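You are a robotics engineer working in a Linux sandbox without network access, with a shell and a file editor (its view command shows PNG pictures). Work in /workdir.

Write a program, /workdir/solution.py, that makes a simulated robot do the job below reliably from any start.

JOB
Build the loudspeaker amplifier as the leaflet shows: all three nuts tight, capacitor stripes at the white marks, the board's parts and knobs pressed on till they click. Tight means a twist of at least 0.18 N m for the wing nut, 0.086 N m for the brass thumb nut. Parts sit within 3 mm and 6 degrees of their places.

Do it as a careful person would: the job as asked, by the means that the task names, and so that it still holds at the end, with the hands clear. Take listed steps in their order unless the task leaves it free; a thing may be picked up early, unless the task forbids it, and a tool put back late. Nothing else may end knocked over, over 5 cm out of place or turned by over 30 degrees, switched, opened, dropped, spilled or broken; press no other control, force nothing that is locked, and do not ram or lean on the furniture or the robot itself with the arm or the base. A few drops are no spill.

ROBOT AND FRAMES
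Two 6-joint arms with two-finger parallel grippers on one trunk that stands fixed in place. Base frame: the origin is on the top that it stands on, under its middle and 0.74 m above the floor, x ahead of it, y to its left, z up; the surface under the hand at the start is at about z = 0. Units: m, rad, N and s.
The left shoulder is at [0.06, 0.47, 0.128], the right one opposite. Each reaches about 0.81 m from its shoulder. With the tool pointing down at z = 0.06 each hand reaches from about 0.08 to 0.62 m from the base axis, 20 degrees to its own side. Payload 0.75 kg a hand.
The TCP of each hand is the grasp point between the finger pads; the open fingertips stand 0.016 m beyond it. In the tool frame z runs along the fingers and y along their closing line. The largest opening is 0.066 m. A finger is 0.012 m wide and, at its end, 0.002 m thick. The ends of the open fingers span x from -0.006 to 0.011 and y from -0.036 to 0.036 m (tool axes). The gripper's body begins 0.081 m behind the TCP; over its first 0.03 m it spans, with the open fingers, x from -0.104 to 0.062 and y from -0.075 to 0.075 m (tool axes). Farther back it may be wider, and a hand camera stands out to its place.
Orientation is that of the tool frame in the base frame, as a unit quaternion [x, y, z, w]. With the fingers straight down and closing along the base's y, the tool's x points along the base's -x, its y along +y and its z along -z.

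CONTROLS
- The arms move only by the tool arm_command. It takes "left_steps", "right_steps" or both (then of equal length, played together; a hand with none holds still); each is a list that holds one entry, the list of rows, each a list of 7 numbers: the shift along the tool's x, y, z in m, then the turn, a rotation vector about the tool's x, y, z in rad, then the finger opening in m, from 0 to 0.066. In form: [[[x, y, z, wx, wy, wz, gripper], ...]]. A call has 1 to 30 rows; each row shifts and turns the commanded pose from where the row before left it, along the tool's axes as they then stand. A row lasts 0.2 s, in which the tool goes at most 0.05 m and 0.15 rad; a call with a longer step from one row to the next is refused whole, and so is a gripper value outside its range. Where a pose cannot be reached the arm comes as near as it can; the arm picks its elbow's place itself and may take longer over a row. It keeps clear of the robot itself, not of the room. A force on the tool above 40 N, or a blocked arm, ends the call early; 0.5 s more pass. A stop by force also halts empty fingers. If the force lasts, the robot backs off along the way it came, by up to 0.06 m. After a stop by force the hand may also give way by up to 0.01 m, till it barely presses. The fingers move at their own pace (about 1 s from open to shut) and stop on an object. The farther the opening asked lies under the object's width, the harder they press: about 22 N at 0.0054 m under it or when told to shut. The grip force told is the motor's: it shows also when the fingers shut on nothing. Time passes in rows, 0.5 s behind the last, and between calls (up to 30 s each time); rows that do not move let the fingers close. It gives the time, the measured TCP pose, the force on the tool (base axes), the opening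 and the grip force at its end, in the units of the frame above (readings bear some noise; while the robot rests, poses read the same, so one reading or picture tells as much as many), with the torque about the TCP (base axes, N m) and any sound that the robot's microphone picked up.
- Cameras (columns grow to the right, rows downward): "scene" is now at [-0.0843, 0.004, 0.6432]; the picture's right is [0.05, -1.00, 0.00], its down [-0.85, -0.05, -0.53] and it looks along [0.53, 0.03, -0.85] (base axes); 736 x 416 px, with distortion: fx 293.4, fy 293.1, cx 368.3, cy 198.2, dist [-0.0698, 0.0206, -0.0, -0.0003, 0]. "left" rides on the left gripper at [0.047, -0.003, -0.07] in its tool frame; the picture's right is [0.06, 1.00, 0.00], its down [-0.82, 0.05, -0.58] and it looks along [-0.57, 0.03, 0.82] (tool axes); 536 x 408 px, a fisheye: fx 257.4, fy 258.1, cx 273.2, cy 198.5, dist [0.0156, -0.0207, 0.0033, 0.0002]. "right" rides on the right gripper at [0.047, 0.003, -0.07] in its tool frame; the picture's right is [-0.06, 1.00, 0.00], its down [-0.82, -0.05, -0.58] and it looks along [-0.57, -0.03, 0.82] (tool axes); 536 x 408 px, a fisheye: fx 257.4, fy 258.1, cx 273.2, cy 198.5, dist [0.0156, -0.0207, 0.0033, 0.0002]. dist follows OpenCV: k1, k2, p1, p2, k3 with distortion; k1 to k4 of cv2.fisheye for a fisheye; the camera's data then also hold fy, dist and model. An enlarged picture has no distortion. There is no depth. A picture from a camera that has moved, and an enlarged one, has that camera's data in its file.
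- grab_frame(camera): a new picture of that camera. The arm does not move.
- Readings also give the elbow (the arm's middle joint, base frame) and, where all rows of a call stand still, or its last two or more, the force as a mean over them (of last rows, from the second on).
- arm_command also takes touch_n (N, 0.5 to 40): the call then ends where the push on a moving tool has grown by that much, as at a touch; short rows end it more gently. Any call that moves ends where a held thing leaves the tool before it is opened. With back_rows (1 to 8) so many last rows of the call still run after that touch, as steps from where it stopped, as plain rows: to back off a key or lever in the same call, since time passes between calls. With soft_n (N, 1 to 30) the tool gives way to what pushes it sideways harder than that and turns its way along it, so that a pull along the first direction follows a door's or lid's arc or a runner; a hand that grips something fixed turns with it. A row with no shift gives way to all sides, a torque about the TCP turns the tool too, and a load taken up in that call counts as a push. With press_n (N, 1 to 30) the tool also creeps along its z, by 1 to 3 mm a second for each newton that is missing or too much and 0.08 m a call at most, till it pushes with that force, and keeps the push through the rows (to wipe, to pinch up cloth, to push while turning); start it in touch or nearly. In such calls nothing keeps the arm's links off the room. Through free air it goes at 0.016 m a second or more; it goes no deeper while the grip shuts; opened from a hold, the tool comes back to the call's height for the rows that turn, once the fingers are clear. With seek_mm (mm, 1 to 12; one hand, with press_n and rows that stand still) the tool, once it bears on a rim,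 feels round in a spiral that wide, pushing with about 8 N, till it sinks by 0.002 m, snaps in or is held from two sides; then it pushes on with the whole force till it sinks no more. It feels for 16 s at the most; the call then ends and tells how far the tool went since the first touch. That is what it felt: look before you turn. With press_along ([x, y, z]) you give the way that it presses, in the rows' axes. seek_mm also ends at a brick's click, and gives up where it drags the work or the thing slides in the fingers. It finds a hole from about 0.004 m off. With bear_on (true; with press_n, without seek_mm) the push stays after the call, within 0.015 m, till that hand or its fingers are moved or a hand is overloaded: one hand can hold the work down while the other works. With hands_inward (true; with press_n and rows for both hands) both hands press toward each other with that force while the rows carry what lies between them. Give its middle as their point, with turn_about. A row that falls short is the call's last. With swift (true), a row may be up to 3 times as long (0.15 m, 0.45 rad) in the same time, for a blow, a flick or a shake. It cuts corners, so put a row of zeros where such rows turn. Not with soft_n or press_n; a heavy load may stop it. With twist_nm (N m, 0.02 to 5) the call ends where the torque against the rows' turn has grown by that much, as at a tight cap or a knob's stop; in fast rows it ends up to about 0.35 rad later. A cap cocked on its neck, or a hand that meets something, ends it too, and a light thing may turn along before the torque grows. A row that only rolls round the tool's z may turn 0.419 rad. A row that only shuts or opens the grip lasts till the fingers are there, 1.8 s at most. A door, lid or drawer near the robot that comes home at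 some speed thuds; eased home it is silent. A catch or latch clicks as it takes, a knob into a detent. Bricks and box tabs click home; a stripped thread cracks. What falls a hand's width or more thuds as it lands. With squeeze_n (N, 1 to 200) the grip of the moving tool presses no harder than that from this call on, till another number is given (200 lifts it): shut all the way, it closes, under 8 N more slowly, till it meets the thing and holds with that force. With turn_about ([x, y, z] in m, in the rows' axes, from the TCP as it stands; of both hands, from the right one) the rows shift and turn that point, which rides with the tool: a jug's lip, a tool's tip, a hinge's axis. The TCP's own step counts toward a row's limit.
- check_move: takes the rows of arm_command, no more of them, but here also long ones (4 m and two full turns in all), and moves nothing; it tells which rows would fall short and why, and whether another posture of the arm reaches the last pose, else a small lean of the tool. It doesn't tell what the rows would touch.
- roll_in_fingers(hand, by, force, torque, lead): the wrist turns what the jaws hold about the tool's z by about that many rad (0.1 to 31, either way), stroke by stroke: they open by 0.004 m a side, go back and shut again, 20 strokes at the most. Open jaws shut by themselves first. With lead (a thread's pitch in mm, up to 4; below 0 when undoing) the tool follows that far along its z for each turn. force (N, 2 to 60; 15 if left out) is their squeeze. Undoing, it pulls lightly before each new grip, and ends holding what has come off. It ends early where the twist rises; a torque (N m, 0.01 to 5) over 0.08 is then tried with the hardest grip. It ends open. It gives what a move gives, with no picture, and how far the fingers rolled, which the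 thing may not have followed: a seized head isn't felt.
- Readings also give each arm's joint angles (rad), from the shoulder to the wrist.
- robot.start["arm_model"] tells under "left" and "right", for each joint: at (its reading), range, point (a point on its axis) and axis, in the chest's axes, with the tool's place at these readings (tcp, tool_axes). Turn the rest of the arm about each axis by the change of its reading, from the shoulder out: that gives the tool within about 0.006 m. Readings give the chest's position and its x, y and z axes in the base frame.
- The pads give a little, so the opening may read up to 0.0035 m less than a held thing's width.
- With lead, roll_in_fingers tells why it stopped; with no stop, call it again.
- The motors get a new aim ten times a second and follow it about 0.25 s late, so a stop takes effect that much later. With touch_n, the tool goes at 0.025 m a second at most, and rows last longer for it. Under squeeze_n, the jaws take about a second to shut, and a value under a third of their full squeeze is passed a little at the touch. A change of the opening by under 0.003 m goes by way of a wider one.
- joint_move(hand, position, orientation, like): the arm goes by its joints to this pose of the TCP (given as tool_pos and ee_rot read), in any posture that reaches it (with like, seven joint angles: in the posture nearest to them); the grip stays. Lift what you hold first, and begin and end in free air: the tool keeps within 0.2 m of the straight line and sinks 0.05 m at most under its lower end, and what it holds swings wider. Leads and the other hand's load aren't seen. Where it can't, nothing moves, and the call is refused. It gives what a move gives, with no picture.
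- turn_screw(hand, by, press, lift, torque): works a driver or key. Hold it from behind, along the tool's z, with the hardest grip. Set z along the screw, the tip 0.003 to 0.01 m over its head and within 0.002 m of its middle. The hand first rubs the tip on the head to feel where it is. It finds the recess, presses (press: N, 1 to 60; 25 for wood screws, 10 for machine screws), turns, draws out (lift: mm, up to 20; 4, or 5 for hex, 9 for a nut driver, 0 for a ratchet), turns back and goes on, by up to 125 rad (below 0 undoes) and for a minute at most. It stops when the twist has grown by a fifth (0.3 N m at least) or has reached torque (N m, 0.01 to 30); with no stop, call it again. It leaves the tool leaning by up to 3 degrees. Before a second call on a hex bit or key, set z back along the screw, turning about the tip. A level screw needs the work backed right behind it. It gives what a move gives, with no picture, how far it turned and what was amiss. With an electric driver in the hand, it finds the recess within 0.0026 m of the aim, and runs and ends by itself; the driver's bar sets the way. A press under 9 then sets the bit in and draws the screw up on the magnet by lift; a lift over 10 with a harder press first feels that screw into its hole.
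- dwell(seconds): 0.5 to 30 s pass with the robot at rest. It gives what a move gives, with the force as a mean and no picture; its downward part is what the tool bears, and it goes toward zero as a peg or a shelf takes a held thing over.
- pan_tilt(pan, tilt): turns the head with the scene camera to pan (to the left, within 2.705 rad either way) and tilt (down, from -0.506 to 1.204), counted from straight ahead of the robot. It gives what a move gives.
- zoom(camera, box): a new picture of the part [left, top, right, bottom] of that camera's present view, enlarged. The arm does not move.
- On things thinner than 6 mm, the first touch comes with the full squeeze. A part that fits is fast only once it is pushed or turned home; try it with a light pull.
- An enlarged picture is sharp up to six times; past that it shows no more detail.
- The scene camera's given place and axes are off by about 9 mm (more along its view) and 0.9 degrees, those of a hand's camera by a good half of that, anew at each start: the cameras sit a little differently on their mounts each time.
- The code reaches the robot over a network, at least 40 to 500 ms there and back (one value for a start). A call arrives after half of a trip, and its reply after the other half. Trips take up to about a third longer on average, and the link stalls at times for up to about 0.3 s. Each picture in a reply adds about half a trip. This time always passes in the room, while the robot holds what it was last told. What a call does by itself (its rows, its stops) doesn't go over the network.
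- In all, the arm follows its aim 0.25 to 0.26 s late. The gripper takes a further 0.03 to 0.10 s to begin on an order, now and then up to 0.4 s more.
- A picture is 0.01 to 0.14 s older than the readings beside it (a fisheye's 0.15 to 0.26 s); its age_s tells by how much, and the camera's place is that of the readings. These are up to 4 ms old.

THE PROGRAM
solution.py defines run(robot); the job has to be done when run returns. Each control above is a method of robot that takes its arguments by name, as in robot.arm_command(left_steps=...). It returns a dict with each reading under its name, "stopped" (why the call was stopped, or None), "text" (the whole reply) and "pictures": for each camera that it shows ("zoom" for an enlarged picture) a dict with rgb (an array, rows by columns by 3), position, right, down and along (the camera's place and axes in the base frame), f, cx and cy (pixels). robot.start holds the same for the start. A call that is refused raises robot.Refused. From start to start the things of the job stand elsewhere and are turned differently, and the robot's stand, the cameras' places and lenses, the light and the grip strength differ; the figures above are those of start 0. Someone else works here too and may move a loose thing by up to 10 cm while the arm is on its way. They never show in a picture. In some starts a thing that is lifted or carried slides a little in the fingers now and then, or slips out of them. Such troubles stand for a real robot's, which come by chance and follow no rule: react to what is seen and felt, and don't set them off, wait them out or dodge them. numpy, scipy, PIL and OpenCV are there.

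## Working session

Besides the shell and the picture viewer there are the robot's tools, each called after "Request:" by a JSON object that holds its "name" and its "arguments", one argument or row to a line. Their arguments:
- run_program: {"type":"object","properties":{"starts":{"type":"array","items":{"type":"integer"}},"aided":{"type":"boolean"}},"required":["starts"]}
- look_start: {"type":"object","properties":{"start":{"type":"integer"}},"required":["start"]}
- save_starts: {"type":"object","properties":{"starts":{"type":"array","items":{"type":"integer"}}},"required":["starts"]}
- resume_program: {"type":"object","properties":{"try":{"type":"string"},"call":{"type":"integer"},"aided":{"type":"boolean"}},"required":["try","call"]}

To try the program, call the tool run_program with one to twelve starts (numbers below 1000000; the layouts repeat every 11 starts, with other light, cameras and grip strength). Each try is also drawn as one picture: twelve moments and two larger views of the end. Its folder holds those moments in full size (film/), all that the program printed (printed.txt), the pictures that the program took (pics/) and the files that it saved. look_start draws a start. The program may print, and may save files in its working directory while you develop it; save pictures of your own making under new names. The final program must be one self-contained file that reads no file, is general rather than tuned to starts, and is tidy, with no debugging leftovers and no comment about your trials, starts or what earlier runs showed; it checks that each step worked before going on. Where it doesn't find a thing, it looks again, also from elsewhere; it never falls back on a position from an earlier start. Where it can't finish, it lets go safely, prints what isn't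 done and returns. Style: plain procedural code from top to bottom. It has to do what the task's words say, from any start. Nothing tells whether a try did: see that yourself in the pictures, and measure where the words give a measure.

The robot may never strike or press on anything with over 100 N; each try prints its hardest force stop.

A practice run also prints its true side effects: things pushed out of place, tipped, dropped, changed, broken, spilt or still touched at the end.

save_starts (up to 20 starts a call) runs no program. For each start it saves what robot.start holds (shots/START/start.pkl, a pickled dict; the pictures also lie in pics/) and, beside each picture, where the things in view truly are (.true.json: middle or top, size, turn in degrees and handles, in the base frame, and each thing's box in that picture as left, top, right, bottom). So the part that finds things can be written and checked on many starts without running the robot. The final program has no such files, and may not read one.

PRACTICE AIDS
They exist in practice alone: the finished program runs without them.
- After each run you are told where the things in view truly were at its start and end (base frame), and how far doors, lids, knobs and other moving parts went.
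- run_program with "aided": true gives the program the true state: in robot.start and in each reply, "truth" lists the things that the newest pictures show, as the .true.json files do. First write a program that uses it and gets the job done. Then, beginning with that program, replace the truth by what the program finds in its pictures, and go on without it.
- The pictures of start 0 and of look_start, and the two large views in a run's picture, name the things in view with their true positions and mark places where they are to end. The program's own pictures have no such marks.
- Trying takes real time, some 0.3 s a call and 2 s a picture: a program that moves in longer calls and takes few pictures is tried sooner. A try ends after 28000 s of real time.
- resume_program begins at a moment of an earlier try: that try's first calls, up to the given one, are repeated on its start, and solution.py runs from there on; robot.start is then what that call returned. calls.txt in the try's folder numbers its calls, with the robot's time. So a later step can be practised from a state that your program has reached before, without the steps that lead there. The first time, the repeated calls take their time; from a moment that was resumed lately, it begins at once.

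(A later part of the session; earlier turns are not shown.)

```bash
cd /workdir; wc -l src/*.py dev/*.py; cat mk.sh
```

```text
    79 src/a_geometry.py
    82 src/b_shapes.py
   122 src/c_parts.py
   243 src/d_vision.py
   273 src/e_survey.py
   197 src/f_arms.py
   143 src/g_clearance.py
   277 src/h_sight.py
   201 src/i_plan.py
   385 src/j_skills.py
   115 src/k_job.py
    13 dev/a10.py
     7 dev/a2.py
    14 dev/a3.py
    16 dev/a4.py
    16 dev/a5.py
    26 dev/a6.py
    22 dev/a7.py
    13 dev/a8.py
     9 dev/a9.py
    77 dev/base.py
    40 dev/boardpnp.py
    44 dev/c1.py
    72 dev/dbg.py
    24 dev/e2.py
    27 dev/e3.py
    17 dev/e4.py
    10 dev/e5.py
    26 dev/e6.py
    22 dev/e7.py
    10 dev/f1.py
    21 dev/f2.py
    14 dev/f3.py
    27 dev/fake.py
    13 dev/fv.py
    12 dev/g1.py
     6 dev/g2.py
    16 dev/ih.py
    18 dev/ih2.py
    28 dev/k1.py
    39 dev/k2.py
    17 dev/k3.py
    77 dev/lab.py
    17 dev/lag.py
    23 dev/load.py
    19 dev/m1.py
    35 dev/m2.py
    31 dev/m3.py
     4 dev/m4.py
    22 dev/m5.py
    33 dev/m6.py
    49 dev/m7.py
    22 dev/m8.py
    16 dev/mem.py
    10 dev/mont.py
     7 dev/pk.py
     9 dev/r1.py
    22 dev/r2.py
    27 dev/r3.py
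    21 dev/r4.py
    19 dev/r5.py
     3 dev/r6.py
    28 dev/r7.py
     9 dev/s1.py
    10 dev/s10.py
     5 dev/s1b.py
     5 dev/s2.py
    11 dev/s3.py
    15 dev/s4.py
     9 dev/s5.py
    21 dev/s6.py
    17 dev/s7.py
     8 dev/s8.py
     8 dev/s9.py
    11 dev/t1.py
    15 dev/t2.py
    11 dev/t3.py
    11 dev/t4.py
    24 dev/t5.py
    11 dev/tab.py
    15 dev/u1.py
    19 dev/u2.py
    12 dev/u3.py
    19 dev/u4.py
     9 dev/u5.py
    11 dev/v1.py
    10 dev/v2.py
    12 dev/xp.py
  3635 total
#!/bin/sh
cd /workdir; cat "$@" > solution.py; python3 -m py_compile solution.py
```

```bash
cd /workdir; cat src/a_geometry.py src/b_shapes.py src/c_parts.py
```

```text
"""Builds the loudspeaker amplifier from the loose parts on the bench.

Poses are 4x4 matrices in the base frame, in metres. Part drawings are in millimetres.
"""
import cv2
import numpy as np
from numpy.linalg import inv, norm
from scipy.optimize import least_squares
from scipy.spatial.transform import Rotation

MM = 0.001
UP = np.array([0.0, 0.0, 1.0])


# ---------------------------------------------------------------- geometry

def rotation(vector):
    return cv2.Rodrigues(np.asarray(vector, float))[0]


def rotation_vector(pose):
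    return cv2.Rodrigues(np.ascontiguousarray(pose[:3, :3]))[0].ravel()


def frame(turn=None, place=(0, 0, 0)):
    pose = np.eye(4)
    if turn is not None:
        pose[:3, :3] = turn[:3, :3]
    pose[:3, 3] = place
    return pose


def shift(x=0.0, y=0.0, z=0.0):
    return frame(None, (x, y, z))


def about_x(angle):
    c, s = np.cos(angle), np.sin(angle)
    return np.array([[1, 0, 0, 0], [0, c, -s, 0], [0, s, c, 0], [0, 0, 0, 1.0]])


def about_y(angle):
    c, s = np.cos(angle), np.sin(angle)
    return np.array([[c, 0, s, 0], [0, 1, 0, 0], [-s, 0, c, 0], [0, 0, 0, 1.0]])


def about_z(angle):
    c, s = np.cos(angle), np.sin(angle)
    return np.array([[c, -s, 0, 0], [s, c, 0, 0], [0, 0, 1, 0], [0, 0, 0, 1.0]])


def moved(pose, points):
    return np.asarray(points, float) @ pose[:3, :3].T + pose[:3, 3]


def nudged(pose, twist):
    """The pose shifted by twist[:3] and turned about its own origin by twist[3:] (base axes)."""
    return frame(rotation(twist[3:]) @ pose[:3, :3], pose[:3, 3] + twist[:3])


def twist_between(start, end):
    return np.r_[end[:3, 3] - start[:3, 3], rotation_vector(end[:3, :3] @ start[:3, :3].T)]


def unit(vectors):
    return vectors / (norm(vectors, axis=-1, keepdims=True) + 1e-12)


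def heading(pose):
    return np.arctan2(pose[1, 0], pose[0, 0])


def angle_between(a, b):
    return np.arccos(np.clip(unit(a) @ unit(b), -1, 1))


def wrapped(angle):
    return (angle + np.pi) % (2 * np.pi) - np.pi


# ---------------------------------------------------------------- drawings of the things

# Hue (degrees), saturation and brightness ranges of each paint in a white-balanced picture.
PAINTS = {
    'any': (0, 360, 0.0, 1.0, 0.0, 2.0),
    'side': (0, 360, 0.0, 1.0, 0.0, 2.0),
    'black': (0, 360, 0.0, 0.6, 0.0, 0.27),
    'white': (0, 360, 0.0, 0.25, 0.42, 2.0),
    'grey': (0, 360, 0.0, 0.2, 0.33, 2.0),
    'metal': (0, 360, 0.0, 0.26, 0.22, 2.0),
    'shade': (0, 360, 0.0, 1.0, 0.0, 0.5),
    'red': (354, 373, 0.6, 1.0, 0.2, 2.0),
    'orange': (21, 33, 0.68, 1.0, 0.3, 2.0),
    'copper': (16, 26, 0.6, 1.0, 0.2, 2.0),
    'brass': (34, 48, 0.62, 1.0, 0.2, 2.0),
    'yellow': (47, 64, 0.55, 1.0, 0.25, 2.0),
    'green': (118, 150, 0.3, 1.0, 0.12, 2.0),
    'teal': (152, 185, 0.3, 1.0, 0.12, 2.0),
    'blue': (218, 260, 0.25, 1.0, 0.15, 2.0),
    'mat': (200, 213, 0.3, 0.55, 0.15, 2.0),
    'wood': (27, 40, 0.28, 0.52, 0.2, 2.0),
}
PAINT = {name: index for index, name in enumerate(PAINTS)}
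PAINT_RANGES = np.array(list(PAINTS.values()), np.float32)
BLOCK_FACES = ((0, 3, 1), (4, 5, 7), (0, 1, 4), (1, 2, 5), (2, 3, 6), (3, 0, 7))
BLOCK_EDGES = ((4, 5), (5, 6), (6, 7), (7, 4), (0, 1), (1, 2), (2, 3), (3, 0), (0, 4), (1, 5), (2, 6), (3, 7))


def block(paint, bottom, top, radius=0.0):
    """A convex solid between two quadrilaterals; with a radius, the upright cylinder inside it."""
    return PAINT[paint], np.array([*bottom, *top], float) * MM, radius * MM


def box(paint, x, y, length, width, low, high, radius=0.0):
    corners = [(x + a * length / 2, y + b * width / 2) for a, b in ((-1, -1), (1, -1), (1, 1), (-1, 1))]
    return block(paint, [(*c, low) for c in corners], [(*c, high) for c in corners], radius)


def rod(paint, x, y, diameter, low, high):
    return box(paint, x, y, diameter, diameter, low, high, diameter / 2)


def edge_points(corners, radius, pitch):
    """Points along a solid's edges: place, direction, rank along the edge, side (for a cylinder's flanks)."""
    flat = norm(corners[4] - corners[0]) < 0.25 * MM
    lines = [(corners[a], corners[b], 0) for a, b in BLOCK_EDGES[:4 if flat else 12]]
    runs = []
    if radius:
        low, high = corners[:4].mean(0), corners[4:].mean(0)
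        lines = [] if flat else [(low, high, -1), (low, high, 1)]
        count = max(12, int(2 * np.pi * radius / pitch + 0.37))
        angle = np.arange(count) * 2 * np.pi / count
        out = np.c_[np.cos(angle), np.sin(angle), 0 * angle]
        for middle in [high] if flat else [high, low]:
            runs.append(np.c_[middle + radius * out, np.cross(UP, out), np.arange(count), 0 * angle])
    for start, end, side in lines:
        count = int(norm(end - start) / pitch + 0.37)
        rank = np.arange(count)
        runs.append(np.c_[start + np.outer((rank + 0.5) / max(count, 1), end - start),
                          np.tile(unit(end - start), (count, 1)), rank - count // 2, np.full(count, side)])
    return np.vstack(runs)


def shape_of(solids, pitch=0.5, edges_above=-999.0):
    """Packs solids into arrays for ray casting and, given a pitch, for drawing their edges (above a height)."""
    corners = np.array([solid[1] for solid in solids])
    middle = corners.mean(1)
    faces = corners[:, np.array(BLOCK_FACES)]
    normal = unit(np.cross(faces[:, :, 1] - faces[:, :, 0], faces[:, :, 2] - faces[:, :, 0]))
    normal *= np.sign(((faces[:, :, 0] - middle[:, None]) * normal).sum(2))[..., None]
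    low, high = corners.min((0, 1)), corners.max((0, 1))
    shape = dict(paint=np.array([solid[0] for solid in solids]), radius=np.array([solid[2] for solid in solids]),
                 middle=middle, extent=norm(corners - middle[:, None], axis=2).max(1), normal=normal,
                 offset=(faces[:, :, 0] * normal).sum(2), corners=corners, low=low, high=high, centre=(low + high) / 2, size=norm(high - low) / 2)
    if pitch:
        runs = [edge_points(solid[1], solid[2], pitch * MM) for solid in solids]
        runs = [run[run[:, 2] > edges_above * MM] for run in runs]
        points = np.vstack(runs)
        shape.update(point=points[:, :3], direction=points[:, 3:6], rank=points[:, 6].astype(int), side=points[:, 7],
                     pitch=pitch * MM, owner=np.repeat(np.arange(len(solids)), [len(run) for run in runs]))
    return shape

def polar(radius, degrees, z):
    return radius * np.cos(np.radians(degrees)), radius * np.sin(np.radians(degrees)), z


def rounded(paint, diameter, low, high, bevel):
    return [rod(paint, 0, 0, diameter, low + bevel, high - bevel), rod(paint, 0, 0, diameter - 2 * bevel, low, high)]


def ringed_hole(x, y, ring, hole):
    return [rod('grey', x, y, ring, 0, 0.04), rod('shade', x, y, hole, 0, 0.06)]


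def capacitor_solids():
    solids = rounded('blue', 22, 0, 30, 1) + [rod('grey', 0, 0, 16.3, 30, 30.05)]
    for a, b in ((155, 180), (180, 205)):
        solids.append(block('white', [polar(8.2, a, 3.5), polar(11.25, a, 3.5), polar(11.25, b, 3.5), polar(8.2, b, 3.5)],
                            [polar(8.2, a, 30.3), polar(11.25, a, 29.7), polar(11.25, b, 29.7), polar(8.2, b, 30.3)]))
    return solids + [rod('metal', x, y, 1.5, -5.7, 0) for x, y in CAPACITOR_PINS]


def wing_nut_solids():
    solids = [rod('side', 0, 0, 13, 0, 7.9), rod('grey', 0, 0, 12.6, 7.9, 8), rod('shade', 0, 0, 6.6, 8, 8.05)]
    for sign in (-1, 1):
        for corners in (((5.3, 2), (11.3, 4), (16, 13), (5.3, 8)), ((5.3, 8), (16, 13), (13, 17), (8.8, 15.2))):
            solids.append(block('side', *([(sign * x, y, z) for x, z in corners] for y in (-1.4, 1.4))))
    return solids


def board_solids():
    solids = [box('green', 0, 0, 150, 110, -2, 0), box('orange', -2, 2, 15.5, 21.7, 0, 20),
              box('black', *CARD_SEAT[:2], 41.5, 8.8, 0, 8.7), box('black', *FUSE_SEAT[:2], 23.6, 8.8, 0, 8.7)]
    for x, y in STUDS:
        solids += ringed_hole(x, y, 10, 4.8)
    for sign in (-1, 1):
        solids += ringed_hole(SINK_SEAT[0] + sign * 12.7, SINK_SEAT[1], 5.3, 3.1)
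    for x, y, _ in CAPACITOR_SEATS:
        solids += [rod('white', x, y, 26.8, 0, 0.01), rod('green', x, y, 25.1, 0, 0.02),
                   box('white', x - 10.4, y, 4.2, 14, 0, 0.03)]
        for dx, dy in CAPACITOR_PINS:
            solids += ringed_hole(x + dx, y + dy, 4.5, 2.3)
    for x, y, _ in KNOB_SEATS:
        solids += [box('teal', x, y, 12.7, 11.6, 0, 8), rod('metal', x, y, 5.8, 8, 18)]
    return solids


def chassis_solids():
    solids = [box('side', 0, 0, 270, 135.8, PLATE - 2, PLATE - 0.05), box('grey', 0, 0, 270, 135.8, PLATE - 0.05, PLATE),
              rod('metal', *BOLT, 5.4, PLATE, 54.5)]
    solids += [box('black', 0, sign * 69, 270, 2.2, 2, 15.5) for sign in (-1, 1)]
    return solids + [rod('metal', BOARD_MIDDLE + x, y, 3.6, PLATE, 30.2 if x * y > 0 else 27) for x, y in STUDS]


def tray_solids(length, width, height):
    return [box('side', 0, 0, length, width, 0, height - 0.05), box('wood', 0, 0, length, width, height - 0.05, height)]


def finger_solids(opening):
    solids = []
    for sign in (-1, 1):
        tip, root, wide, base = ([(x, sign * (opening / MM / 2 + y), z) for x, y in ((x0, y0), (x1, y0), (x1, y1), (x0, y1))]
                                 for x0, x1, y0, y1, z in ((-1.9, 8.05, -0.07, 1.36, 16), (-18.7, 17, 4.6, 22, -30),
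                                                           (-18.7, 17, 4.6, 60, -30), (-33, 19, 8.6, 60, -70)))
        solids += [block('black', root, tip), block('black', base, wide)]
    return solids


# Places on the chassis and on the board; a seat is where the underside of a part's body ends up.
PLATE = 8.0
BOLT = (-90, 0)
BOARD_MIDDLE = 50
STUDS = ((-66, -46), (66, 46), (-66, 46), (66, -46))
CAPACITOR_PINS = ((5, 0), (-5, 3.3), (-5, -3.3))
CAPACITOR_SEATS = ((-44, 30, 0), (-44, 1, 0))
FUSE_SEAT, CARD_SEAT, SINK_SEAT = (-32, -34, 9), (44, 6, 9), (12, 42, 0)
KNOB_SEATS = ((-1, -38, 8.2), (24, -38, 8.2), (49, -38, 8.2))
TRAY_HOLES = {'capacitor': ((90, 52), (90, 0)), 'sink': ((90, -52),), 'card': ((45, 39),), 'fuse': ((45, -39),)}

SOLIDS = {
    'mat': [box('mat', 0, 0, 315, 725.5, -0.1, 0)],
    'chassis': chassis_solids(),
    'small tray': tray_solids(226, 164, 14) + [rod('shade', 90, y, 15.6, 14, 14.05) for y in (0, 52)]
    + [box('shade', 90, -52, 4, 29.2, 14, 14.05), box('shade', 45, -39, 2.3, 16.4, 14, 14.05)]
    + [rod('wood', -90, y, 3, 14, 19) for y in (-58.5, -19.5, 19.5, 58.5)],
    'large tray': tray_solids(270, 180, 8) + [box('wood', -72, y, 90, 8, 8, 18) for y in (-46, 46)]
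    + [rod('wood', 98, y, size, 8, top) for y in (-48, 48) for size, top in ((26, 20), (5, 28))],
    'board': board_solids(),
    'pad': [rod('black', 0, 0, 56, 0.5, 2.7), rod('side', 0, 0, 8, 2.7, 2.75)],
    'disc': [rod('side', 0, 0, 44, 0, 2.9), rod('grey', 0, 0, 43.6, 2.9, 3), rod('side', 0, 0, 8, 3, 3.05)],
    'transformer': [rod('copper', 0, 0, size, 21, top) for size, top in ((58.3, 21.6), (57.8, 24.5), (56.6, 27), (55, 28.8), (53, 29.8))]
    + [rod('side', 0, 0, size, low, 9.6) for size, low in ((57.8, 5.5), (56.6, 3), (53, 0))]
    + [rod('yellow', 0, 0, 58.5, 9.6, 21.5), rod('black', 0, 0, 27.2, 29.8, 29.9), rod('shade', 0, 0, 7.4, 29.9, 30)],
    'wing nut': wing_nut_solids(),
    'spacer': rounded('white', 12, 0, 12, 0.6) + [rod('side', 0, 0, 5, z, z + dz) for z, dz in ((12, 0.05), (0, -0.05))],
    'thumb nut': rounded('brass', 16, 4, 13, 0.4) + [rod('brass', 0, 0, 10, 0, 4)]
    + [rod('shade', 0, 0, 5.6, z, z + dz) for z, dz in ((13, 0.05), (0, -0.05))],
    'capacitor': capacitor_solids(),
    'fuse': [box('orange', 0, 0, 18.8, 4.7, 0, 12)] + [box('metal', x, 0, 5, 0.8, -6, 0) for x in (-4.75, 4.75)],
    'card': [box('red', 0, 0, 38, 1.5, 0, 28), box('shade', 0, 0, 20.2, 5.6, 9.5, 21.2), box('brass', 0, 0, 30, 1.5, -5.2, 0)],
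    'sink': [box('black', 0, 0, 36, 4, 0, 30)] + [box('black', x, 0, 1.4, 14, 0, 30) for x in np.linspace(-17.3, 17.3, 8)]
    + [rod('metal', x, 0, 2.4, -5.5, 0) for x in (-12.7, 12.7)],
}
SOLIDS.update({f'{paint} knob': [rod(paint, 0, 0, 17.7, 0, 15.25), rod(paint, 0, 0, 16.2, 15.25, 16),
                                 rod('grey', 0, 0, 11.9, 16, 16.05), rod('shade', 0, 0, 6.6, 0, -0.05)]
               for paint in ('red', 'black')})
SOLIDS['stocked tray'] = SOLIDS['large tray'] + [rod('black', 98, 48, 56, 20, 23), rod('grey', 98, -48, 44, 20, 23)]
ROOM_BY_THE_MAT = [box('side', 0, 620, 1600, 200, 0, 900), box('side', -70, -428, 26, 26, 0, 8), box('side', -70, -589, 142, 300, 0, 11),
                   box('side', -70, -593, 130, 300, 0, 39), box('side', -70, -615, 125, 260, 0, 80)]
ROBOT_STAND = [rod('side', 0, 0, 104, 0, 25), rod('side', 0, 0, 72, 0, 700)] + [rod('side', 50, y, 240, 0, 80) for y in (-470, 470)]
FIXTURES = ('mat', 'chassis', 'small tray', 'large tray')
SHAPES = {kind: shape_of(solids, 1.5 if kind in FIXTURES + ('stocked tray',) else 0.7 if kind == 'board' else 0.35)
          for kind, solids in SOLIDS.items()}

# The loose things in the order of search: how many, the paint that gives them away, and in how many
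# ways they fit their seat (0: turned any way).
PARTS = {
    'board': (1, 'green', 1), 'transformer': (1, 'copper', 0), 'capacitor': (2, 'blue', 1), 'card': (1, 'red', 2),
    'fuse': (1, 'orange', 2), 'thumb nut': (2, 'brass', 0), 'red knob': (1, 'red', 0), 'pad': (1, 'black', 0),
    'sink': (1, 'black', 2), 'black knob': (2, 'black', 0), 'disc': (1, 'grey', 0), 'spacer': (4, 'white', 0),
    'wing nut': (1, 'grey', 2),
}
```

```bash
cd /workdir; cat src/d_vision.py
```

```text
# ---------------------------------------------------------------- matching drawings to pictures

def pixels(picture, points):
    seen = moved(inv(picture['pose']), points)
    return picture['f'] * seen[..., :2] / np.maximum(seen[..., 2:], 1e-3) + picture['centre']


def rays_through(picture, spots):
    flat = (np.asarray(spots, float) - picture['centre']) / picture['f']
    return np.concatenate([flat, np.ones_like(flat[..., :1])], -1) @ picture['pose'][:3, :3].T


def on_level(picture, spots, height):
    """Where the lines of sight through these pixels meet a level plane."""
    rays, eye = rays_through(picture, spots), picture['pose'][:3, 3]
    return eye + rays * (height - eye[2]) / np.minimum(rays[..., 2:], -1e-3)


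def cast(shape, pose, eye, rays):
    """Distance to the first solid along each unit ray (inf for none), and that solid's paint."""
    eye, rays = moved(inv(pose), eye), rays @ pose[:3, :3]
    towards = shape['middle'] - eye
    ray, solid = np.nonzero((towards ** 2).sum(1) - (rays @ towards.T) ** 2 < shape['extent'] ** 2)
    slope = np.einsum('kpc,kc->kp', shape['normal'][solid], rays[ray]) + 1e-12
    crossing = (shape['offset'] - shape['normal'] @ eye)[solid] / slope
    radius = np.where(shape['radius'] > 0, shape['radius'], 10.0)[solid]
    a = (rays[ray, :2] ** 2).sum(1) + 1e-12
    b = (rays[ray, :2] * towards[solid, :2]).sum(1)
    square = b * b - a * ((towards[solid, :2] ** 2).sum(1) - radius ** 2)
    root = np.sqrt(np.maximum(square, 0))
    near = np.maximum(np.where(slope < 0, crossing, -np.inf).max(1), (b - root) / a)
    far = np.minimum(np.where(slope > 0, crossing, np.inf).min(1), (b + root) / a)
    hits = np.nonzero((square > 0) & (near < far) & (near > 0))[0]
    hits = hits[np.argsort(-near[hits])]
    distance, paint = np.full(len(rays), np.inf), np.zeros(len(rays), int)
    distance[ray[hits]], paint[ray[hits]] = near[hits], shape['paint'][solid[hits]]
    return distance, paint


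def cast_all(things, eye, rays):
    """As cast, for several (shape, pose) pairs; also tells which of them is hit (-1 for none)."""
    distance, paint, which = np.full(len(rays), np.inf), np.zeros(len(rays), int), np.full(len(rays), -1)
    for index, (shape, pose) in enumerate(things):
        reach, colour = cast(shape, pose, eye, rays)
        nearer = reach < distance
        distance[nearer], paint[nearer], which[nearer] = reach[nearer], colour[nearer], index
    return distance, paint, which


def outline(picture, shape, pose, others=(), step=5.0):
    """The thing's edges as this picture should show them, with the paints on their two sides."""
    eye = picture['pose'][:3, 3]
    local_eye = moved(inv(pose), eye)
    pixel = max(norm(local_eye - shape['centre']), 0.05) / picture['f']
    use = np.nonzero(shape['rank'] % max(1, int(step * pixel / shape['pitch'] + 0.5)) == 0)[0]
    local, side = shape['point'][use], shape['side'][use, None]
    away = (local_eye - local) * [1, 1, 0]
    share = np.minimum(shape['radius'][shape['owner'][use], None] * abs(side) / norm(away, axis=1)[:, None], 1)
    local = local + share ** 2 * away + side * share * np.sqrt(1 - share ** 2) * np.cross(UP, away)
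    point = moved(pose, local)
    spot = pixels(picture, point)
    height, width = picture['rgb'].shape[:2]
    keep = (spot > 3).all(1) & (spot < [width - 4, height - 4]).all(1) & ((point - eye) @ picture['pose'][:3, 2] > 0.02)
    use, local, point, spot = use[keep], local[keep], point[keep], spot[keep]
    things = [(shape, pose), *others]
    along = pixels(picture, point + 0.1 * MM * shape['direction'][use] @ pose[:3, :3].T) - spot
    keep = cast_all(things, eye, unit(point - eye))[0] > norm(point - eye, axis=1) - 0.3 * MM
    keep &= norm(along, axis=1) > 0.2 * 0.1 * MM * picture['f'] / norm(point - eye, axis=1)
    local, point, spot, normal = local[keep], point[keep], spot[keep], unit(along[keep])[:, ::-1] * [1, -1]
    rays = unit(rays_through(picture, np.vstack([spot - 1.2 * normal, spot + 1.2 * normal])))
    distance, paint, which = (value.reshape(2, -1) for value in cast_all(things, eye, rays))
    flip = distance[1] < distance[0]
    normal[flip] *= -1
    paint[:, flip], which[:, flip] = paint[::-1, flip], which[::-1, flip]
    keep = (which[0] == 0) & (paint[0] != paint[1])
    return dict(local=local[keep], spot=spot[keep], normal=normal[keep], inner=paint[0, keep], outer=paint[1, keep])


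def faces(picture, shape, pose, others=()):
    """Pixels spread over the thing with the paints to expect there, and the share of it that is in view."""
    eye = picture['pose'][:3, 3]
    corners = pixels(picture, moved(pose, np.where(np.indices((2, 2, 2)).reshape(3, -1).T, shape['low'], shape['high'])))
    spot = np.stack(np.meshgrid(*np.linspace(corners.min(0), corners.max(0), 17).T), -1).reshape(-1, 2)
    rays = unit(rays_through(picture, spot))
    distance, paint = cast(shape, pose, eye, rays)
    seen = (distance < cast_all(others, eye, rays)[0]) & (spot > 1).all(1) & (spot < np.array(picture['rgb'].shape[1::-1]) - 2).all(1)
    return spot[seen], paint[seen], seen.sum() / max(np.isfinite(distance).sum(), 1)


def to_hsv(picture, rgb):
    return cv2.cvtColor(rgb.astype(np.float32) * picture['gain'], cv2.COLOR_RGB2HSV)


def likeness(hsv, paint):
    """How well colours fit a paint, from 0 to 1."""
    hue0, hue1, sat0, sat1, val0, val1 = np.moveaxis(PAINT_RANGES[paint], -1, 0)
    hue = np.abs((hsv[..., 0] - (hue0 + hue1) / 2 + 180) % 360 - 180) - (hue1 - hue0) / 2
    sat = np.maximum(sat0 - hsv[..., 1], hsv[..., 1] - sat1)
    val = np.maximum(val0 - hsv[..., 2], hsv[..., 2] - val1)
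    return np.clip(1 - np.maximum(np.maximum(hue / 8, sat / 0.12), val / 0.12), 0, 1)


def match_edges(picture, edges, span):
    """Looks up to span pixels to both sides of each edge point: offset of the best edge, and its merit."""
    steps = np.arange(-span - 3, span + 4, dtype=np.float32)
    across = edges['spot'][:, None] + edges['normal'][:, None] * steps[:, None]
    along = edges['normal'][:, None, ::-1] * [1, -1]
    profile = sum(cv2.remap(picture['rgb'], (across + k * along).astype(np.float32), None, cv2.INTER_LINEAR,
                            borderMode=cv2.BORDER_REPLICATE).astype(np.float32) for k in (-1.2, 0, 1.2)) / 3
    light = profile ** 1.5
    change = norm(light[:, 2:] - light[:, :-2], axis=2)
    contrast = norm(profile[:, 4:-2] - profile[:, 2:-4], axis=2) / (20 + 0.25 * profile[:, 3:-3].max(2))
    hsv = to_hsv(picture, profile)
    inner, outer = (likeness(hsv, edges[side][:, None]) for side in ('inner', 'outer'))
    before, after = np.maximum(inner[:, :-6], inner[:, 1:-5]), np.minimum(inner[:, 6:], inner[:, 5:-1])
    beyond = np.where(edges['outer'][:, None] == PAINT['any'], 1 - after, np.maximum(outer[:, 6:], outer[:, 5:-1]))
    left, middle, right = change[:, 1:-3], change[:, 2:-2], change[:, 3:-1]
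    merit = contrast ** 2 / (contrast ** 2 + 0.3 ** 2) * (0.2 + 0.8 * before) * (0.4 + 0.6 * beyond)
    merit *= (middle >= left) & (middle > right)
    best = (merit * (1 - 0.5 * (steps[3:-3] / span) ** 2) * (1 + 0.1 * np.minimum(contrast, 2))).argmax(1)
    pick = np.arange(len(best)), best
    fine = 0.5 * (right - left)[pick] / np.maximum((2 * middle - left - right)[pick], 1e-6)
    return best - span + np.clip(fine, -0.5, 0.5), merit[pick]


def spread(shifts, turns, axes=np.eye(3)):
    """The weight of a belief about a pose, from its spreads (mm and degrees) along three axes."""
    weight = np.zeros((6, 6))
    weight[:3, :3] = axes[:3, :3] / (np.ones(3) * shifts * MM) ** 2 @ axes[:3, :3].T
    weight[3:, 3:] = axes[:3, :3] / np.radians(np.ones(3) * turns) ** 2 @ axes[:3, :3].T
    return weight


def edge_slopes(picture, point, normal, origin):
    """How each edge point moves across its edge (pixels) when the thing is nudged."""
    seen = moved(inv(picture['pose']), point)
    slope = np.c_[normal, -(normal * seen[:, :2]).sum(1) / seen[:, 2]] * picture['f'] / seen[:, 2:]
    slope = slope @ picture['pose'][:3, :3].T
    return np.c_[slope, np.cross(point - origin, slope)]


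def unseen(pose):
    return dict(pose=pose, score=0.0, edges=0.0, count=0, share=0.0, weight=np.zeros((6, 6)))


def fit(picture, shape, pose, belief, others=(), spans=(8, 5, 3, 2), expected=None, step=5.0):
    """Moves the drawing onto the picture's edges. The belief ties it to the expected pose.

    Gives the pose, scores from 0 to 1 (in all, and for the edges alone), how much is in view (edge points, share)
    and what that tells (a weight).
    """
    expected = pose if expected is None else expected
    found = unseen(pose)
    for span in spans:
        edges = outline(picture, shape, pose, others, step)
        if len(edges['spot']) < 8:
            return found
        offset, merit = match_edges(picture, edges, span)
        goal = edges['spot'] + offset[:, None] * edges['normal']
        for scale in (span, span / 2, span / 3, span / 4):
            point = moved(pose, edges['local'])
            miss = ((goal - pixels(picture, point)) * edges['normal']).sum(1)
            slopes = edge_slopes(picture, point, edges['normal'], pose[:3, 3])
            trust = merit / (1 + (miss / scale) ** 2) ** 2 / 1.5
            weight = slopes.T * trust @ slopes
            pull = slopes.T @ (trust * miss) + belief @ twist_between(pose, expected)
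            pose = nudged(pose, np.linalg.solve(weight + belief, pull))
        found.update(pose=pose, score=float(np.mean(merit / (1 + (miss / 1.2) ** 4))), count=len(miss), weight=weight)
    spot, paint, found['share'] = faces(picture, shape, pose, others)
    found['edges'] = found['score']
    if len(spot):
        columns, rows = np.round(spot).astype(int).T
        found['score'] *= float(likeness(to_hsv(picture, picture['rgb'][None, rows, columns])[0], paint).mean())
    return found


def facing(picture, point, radius, pixel):
    """The picture around a point, as a camera turned towards it would show it at this size of pixel."""
    eye = picture['pose'][:3, 3]
    along = unit(point - eye)
    right = unit(np.cross(picture['pose'][:3, 1], along))
    half = int(radius / pixel) + 4
    view = dict(pose=frame(np.c_[right, np.cross(along, right), along], eye), f=norm(point - eye) / pixel,
                centre=np.array([half, half], float), gain=picture['gain'])
    finer = int(np.clip(picture['f'] / view['f'] + 0.5, 1, 4))
    side = (2 * half + 1) * finer
    corners = np.array([(0, 0), (side, 0), (side, side), (0, side)], np.float32)
    source = pixels(picture, eye + rays_through(view, (corners + 0.5) / finer - 0.5)).astype(np.float32)
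    rgb = cv2.warpPerspective(picture['rgb'], cv2.getPerspectiveTransform(source, corners), (side, side), borderMode=cv2.BORDER_REPLICATE)
    view['rgb'] = cv2.resize(rgb, (2 * half + 1, 2 * half + 1), interpolation=cv2.INTER_AREA)
    return view


def search(picture, shape, poses, reach, others=(), detail=22):
    """Slides the drawing, in each of these poses, up to reach over the picture. Gives the poses, best first."""
    pixel = shape['size'] / detail
    view = facing(picture, moved(poses[0], shape['centre']), reach + 1.3 * shape['size'], pixel)
    smooth = cv2.GaussianBlur(view['rgb'].astype(np.float32), (0, 0), 0.7)
    scale = 4 * (20 + 0.25 * smooth.max(2))
    dx, dy = cv2.Sobel(smooth, -1, 1, 0), cv2.Sobel(smooth, -1, 0, 1)
    strength = [norm(dx * np.cos(a) + dy * np.sin(a), axis=2) / scale for a in np.arange(8) * np.pi / 8]
    strength = [np.maximum(strength[k] - 0.7 * strength[(k + 4) % 8], 0) for k in range(8)]
    hsv = to_hsv(view, view['rgb'])
    maps = np.array([cv2.blur(s / (s + 0.25), (2, 2), anchor=(0, 0)) for s in strength] +
                    [likeness(hsv, paint) for paint in range(len(PAINTS))], np.float32)
    side, limit = maps.shape[1], int(reach / pixel)
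    slides = np.stack(np.meshgrid(*[np.arange(-limit, limit + 1)] * 2), -1).reshape(-1, 2)
    slides = slides[norm(slides, axis=1) <= limit + 0.5]
    batches = np.array_split(slides @ [1, side], len(slides) // 200 + 1)
    results = []
    for pose in poses:
        edges = outline(view, shape, pose, others, 2.5)
        if len(edges['spot']) < 8:
            continue
        way = np.round(np.arctan2(edges['normal'][:, 1], edges['normal'][:, 0]) * 8 / np.pi).astype(int) % 8
        free = edges['outer'] == PAINT['any']
        inside, paint, _ = faces(view, shape, pose, others)
        layer = np.r_[way, 8 + edges['inner'], 8 + np.where(free, edges['inner'], edges['outer']), 8 + paint]
        spot = np.vstack([edges['spot'], edges['spot'] + 0.5 - 1.6 * edges['normal'],
                          edges['spot'] + 0.5 + 1.6 * edges['normal'], inside + 0.5]).astype(int).clip(limit, side - 1 - limit)
        weight = np.r_[np.r_[np.full(len(way), 0.45), np.full(len(way), 0.25), np.where(free, -0.2, 0.2)] / (len(way) + 4),
                       np.full(len(paint), 0.5) / (len(paint) + 2)].astype(np.float32)
        index = (layer * side + spot[:, 1]) * side + spot[:, 0]
        score = np.concatenate([maps.ravel()[part[:, None] + index] @ weight for part in batches]) + 0.2 * free.mean()
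        middle = moved(pose, shape['centre'])
        place = on_level(view, pixels(view, middle) + slides[score.argmax()], middle[2])
        results.append((score.max(), shift(*(place - middle)) @ pose))
    return [pose for _, pose in sorted(results, key=lambda result: -result[0])]


def likeliest(picture, shape, poses, others):
    """Of poses in which a thing fills the same room, the one whose paints fit the picture best."""
    view = facing(picture, moved(poses[0], shape['centre']), 1.2 * shape['size'], shape['size'] / 36)
    eye, hsv = view['pose'][:3, 3], to_hsv(view, view['rgb']).reshape(-1, 3)
    rays = unit(rays_through(view, np.argwhere(np.ones(view['rgb'].shape[:2]))[:, ::-1]))
    hidden = cast_all(others, eye, rays)[0]
    scores = []
    for pose in poses:
        distance, paint = cast(shape, pose, eye, rays)
        seen = distance < hidden
        scores.append((likeness(hsv[seen], paint[seen]) - 0.4).sum())
    return poses[int(np.argmax(scores))]
```

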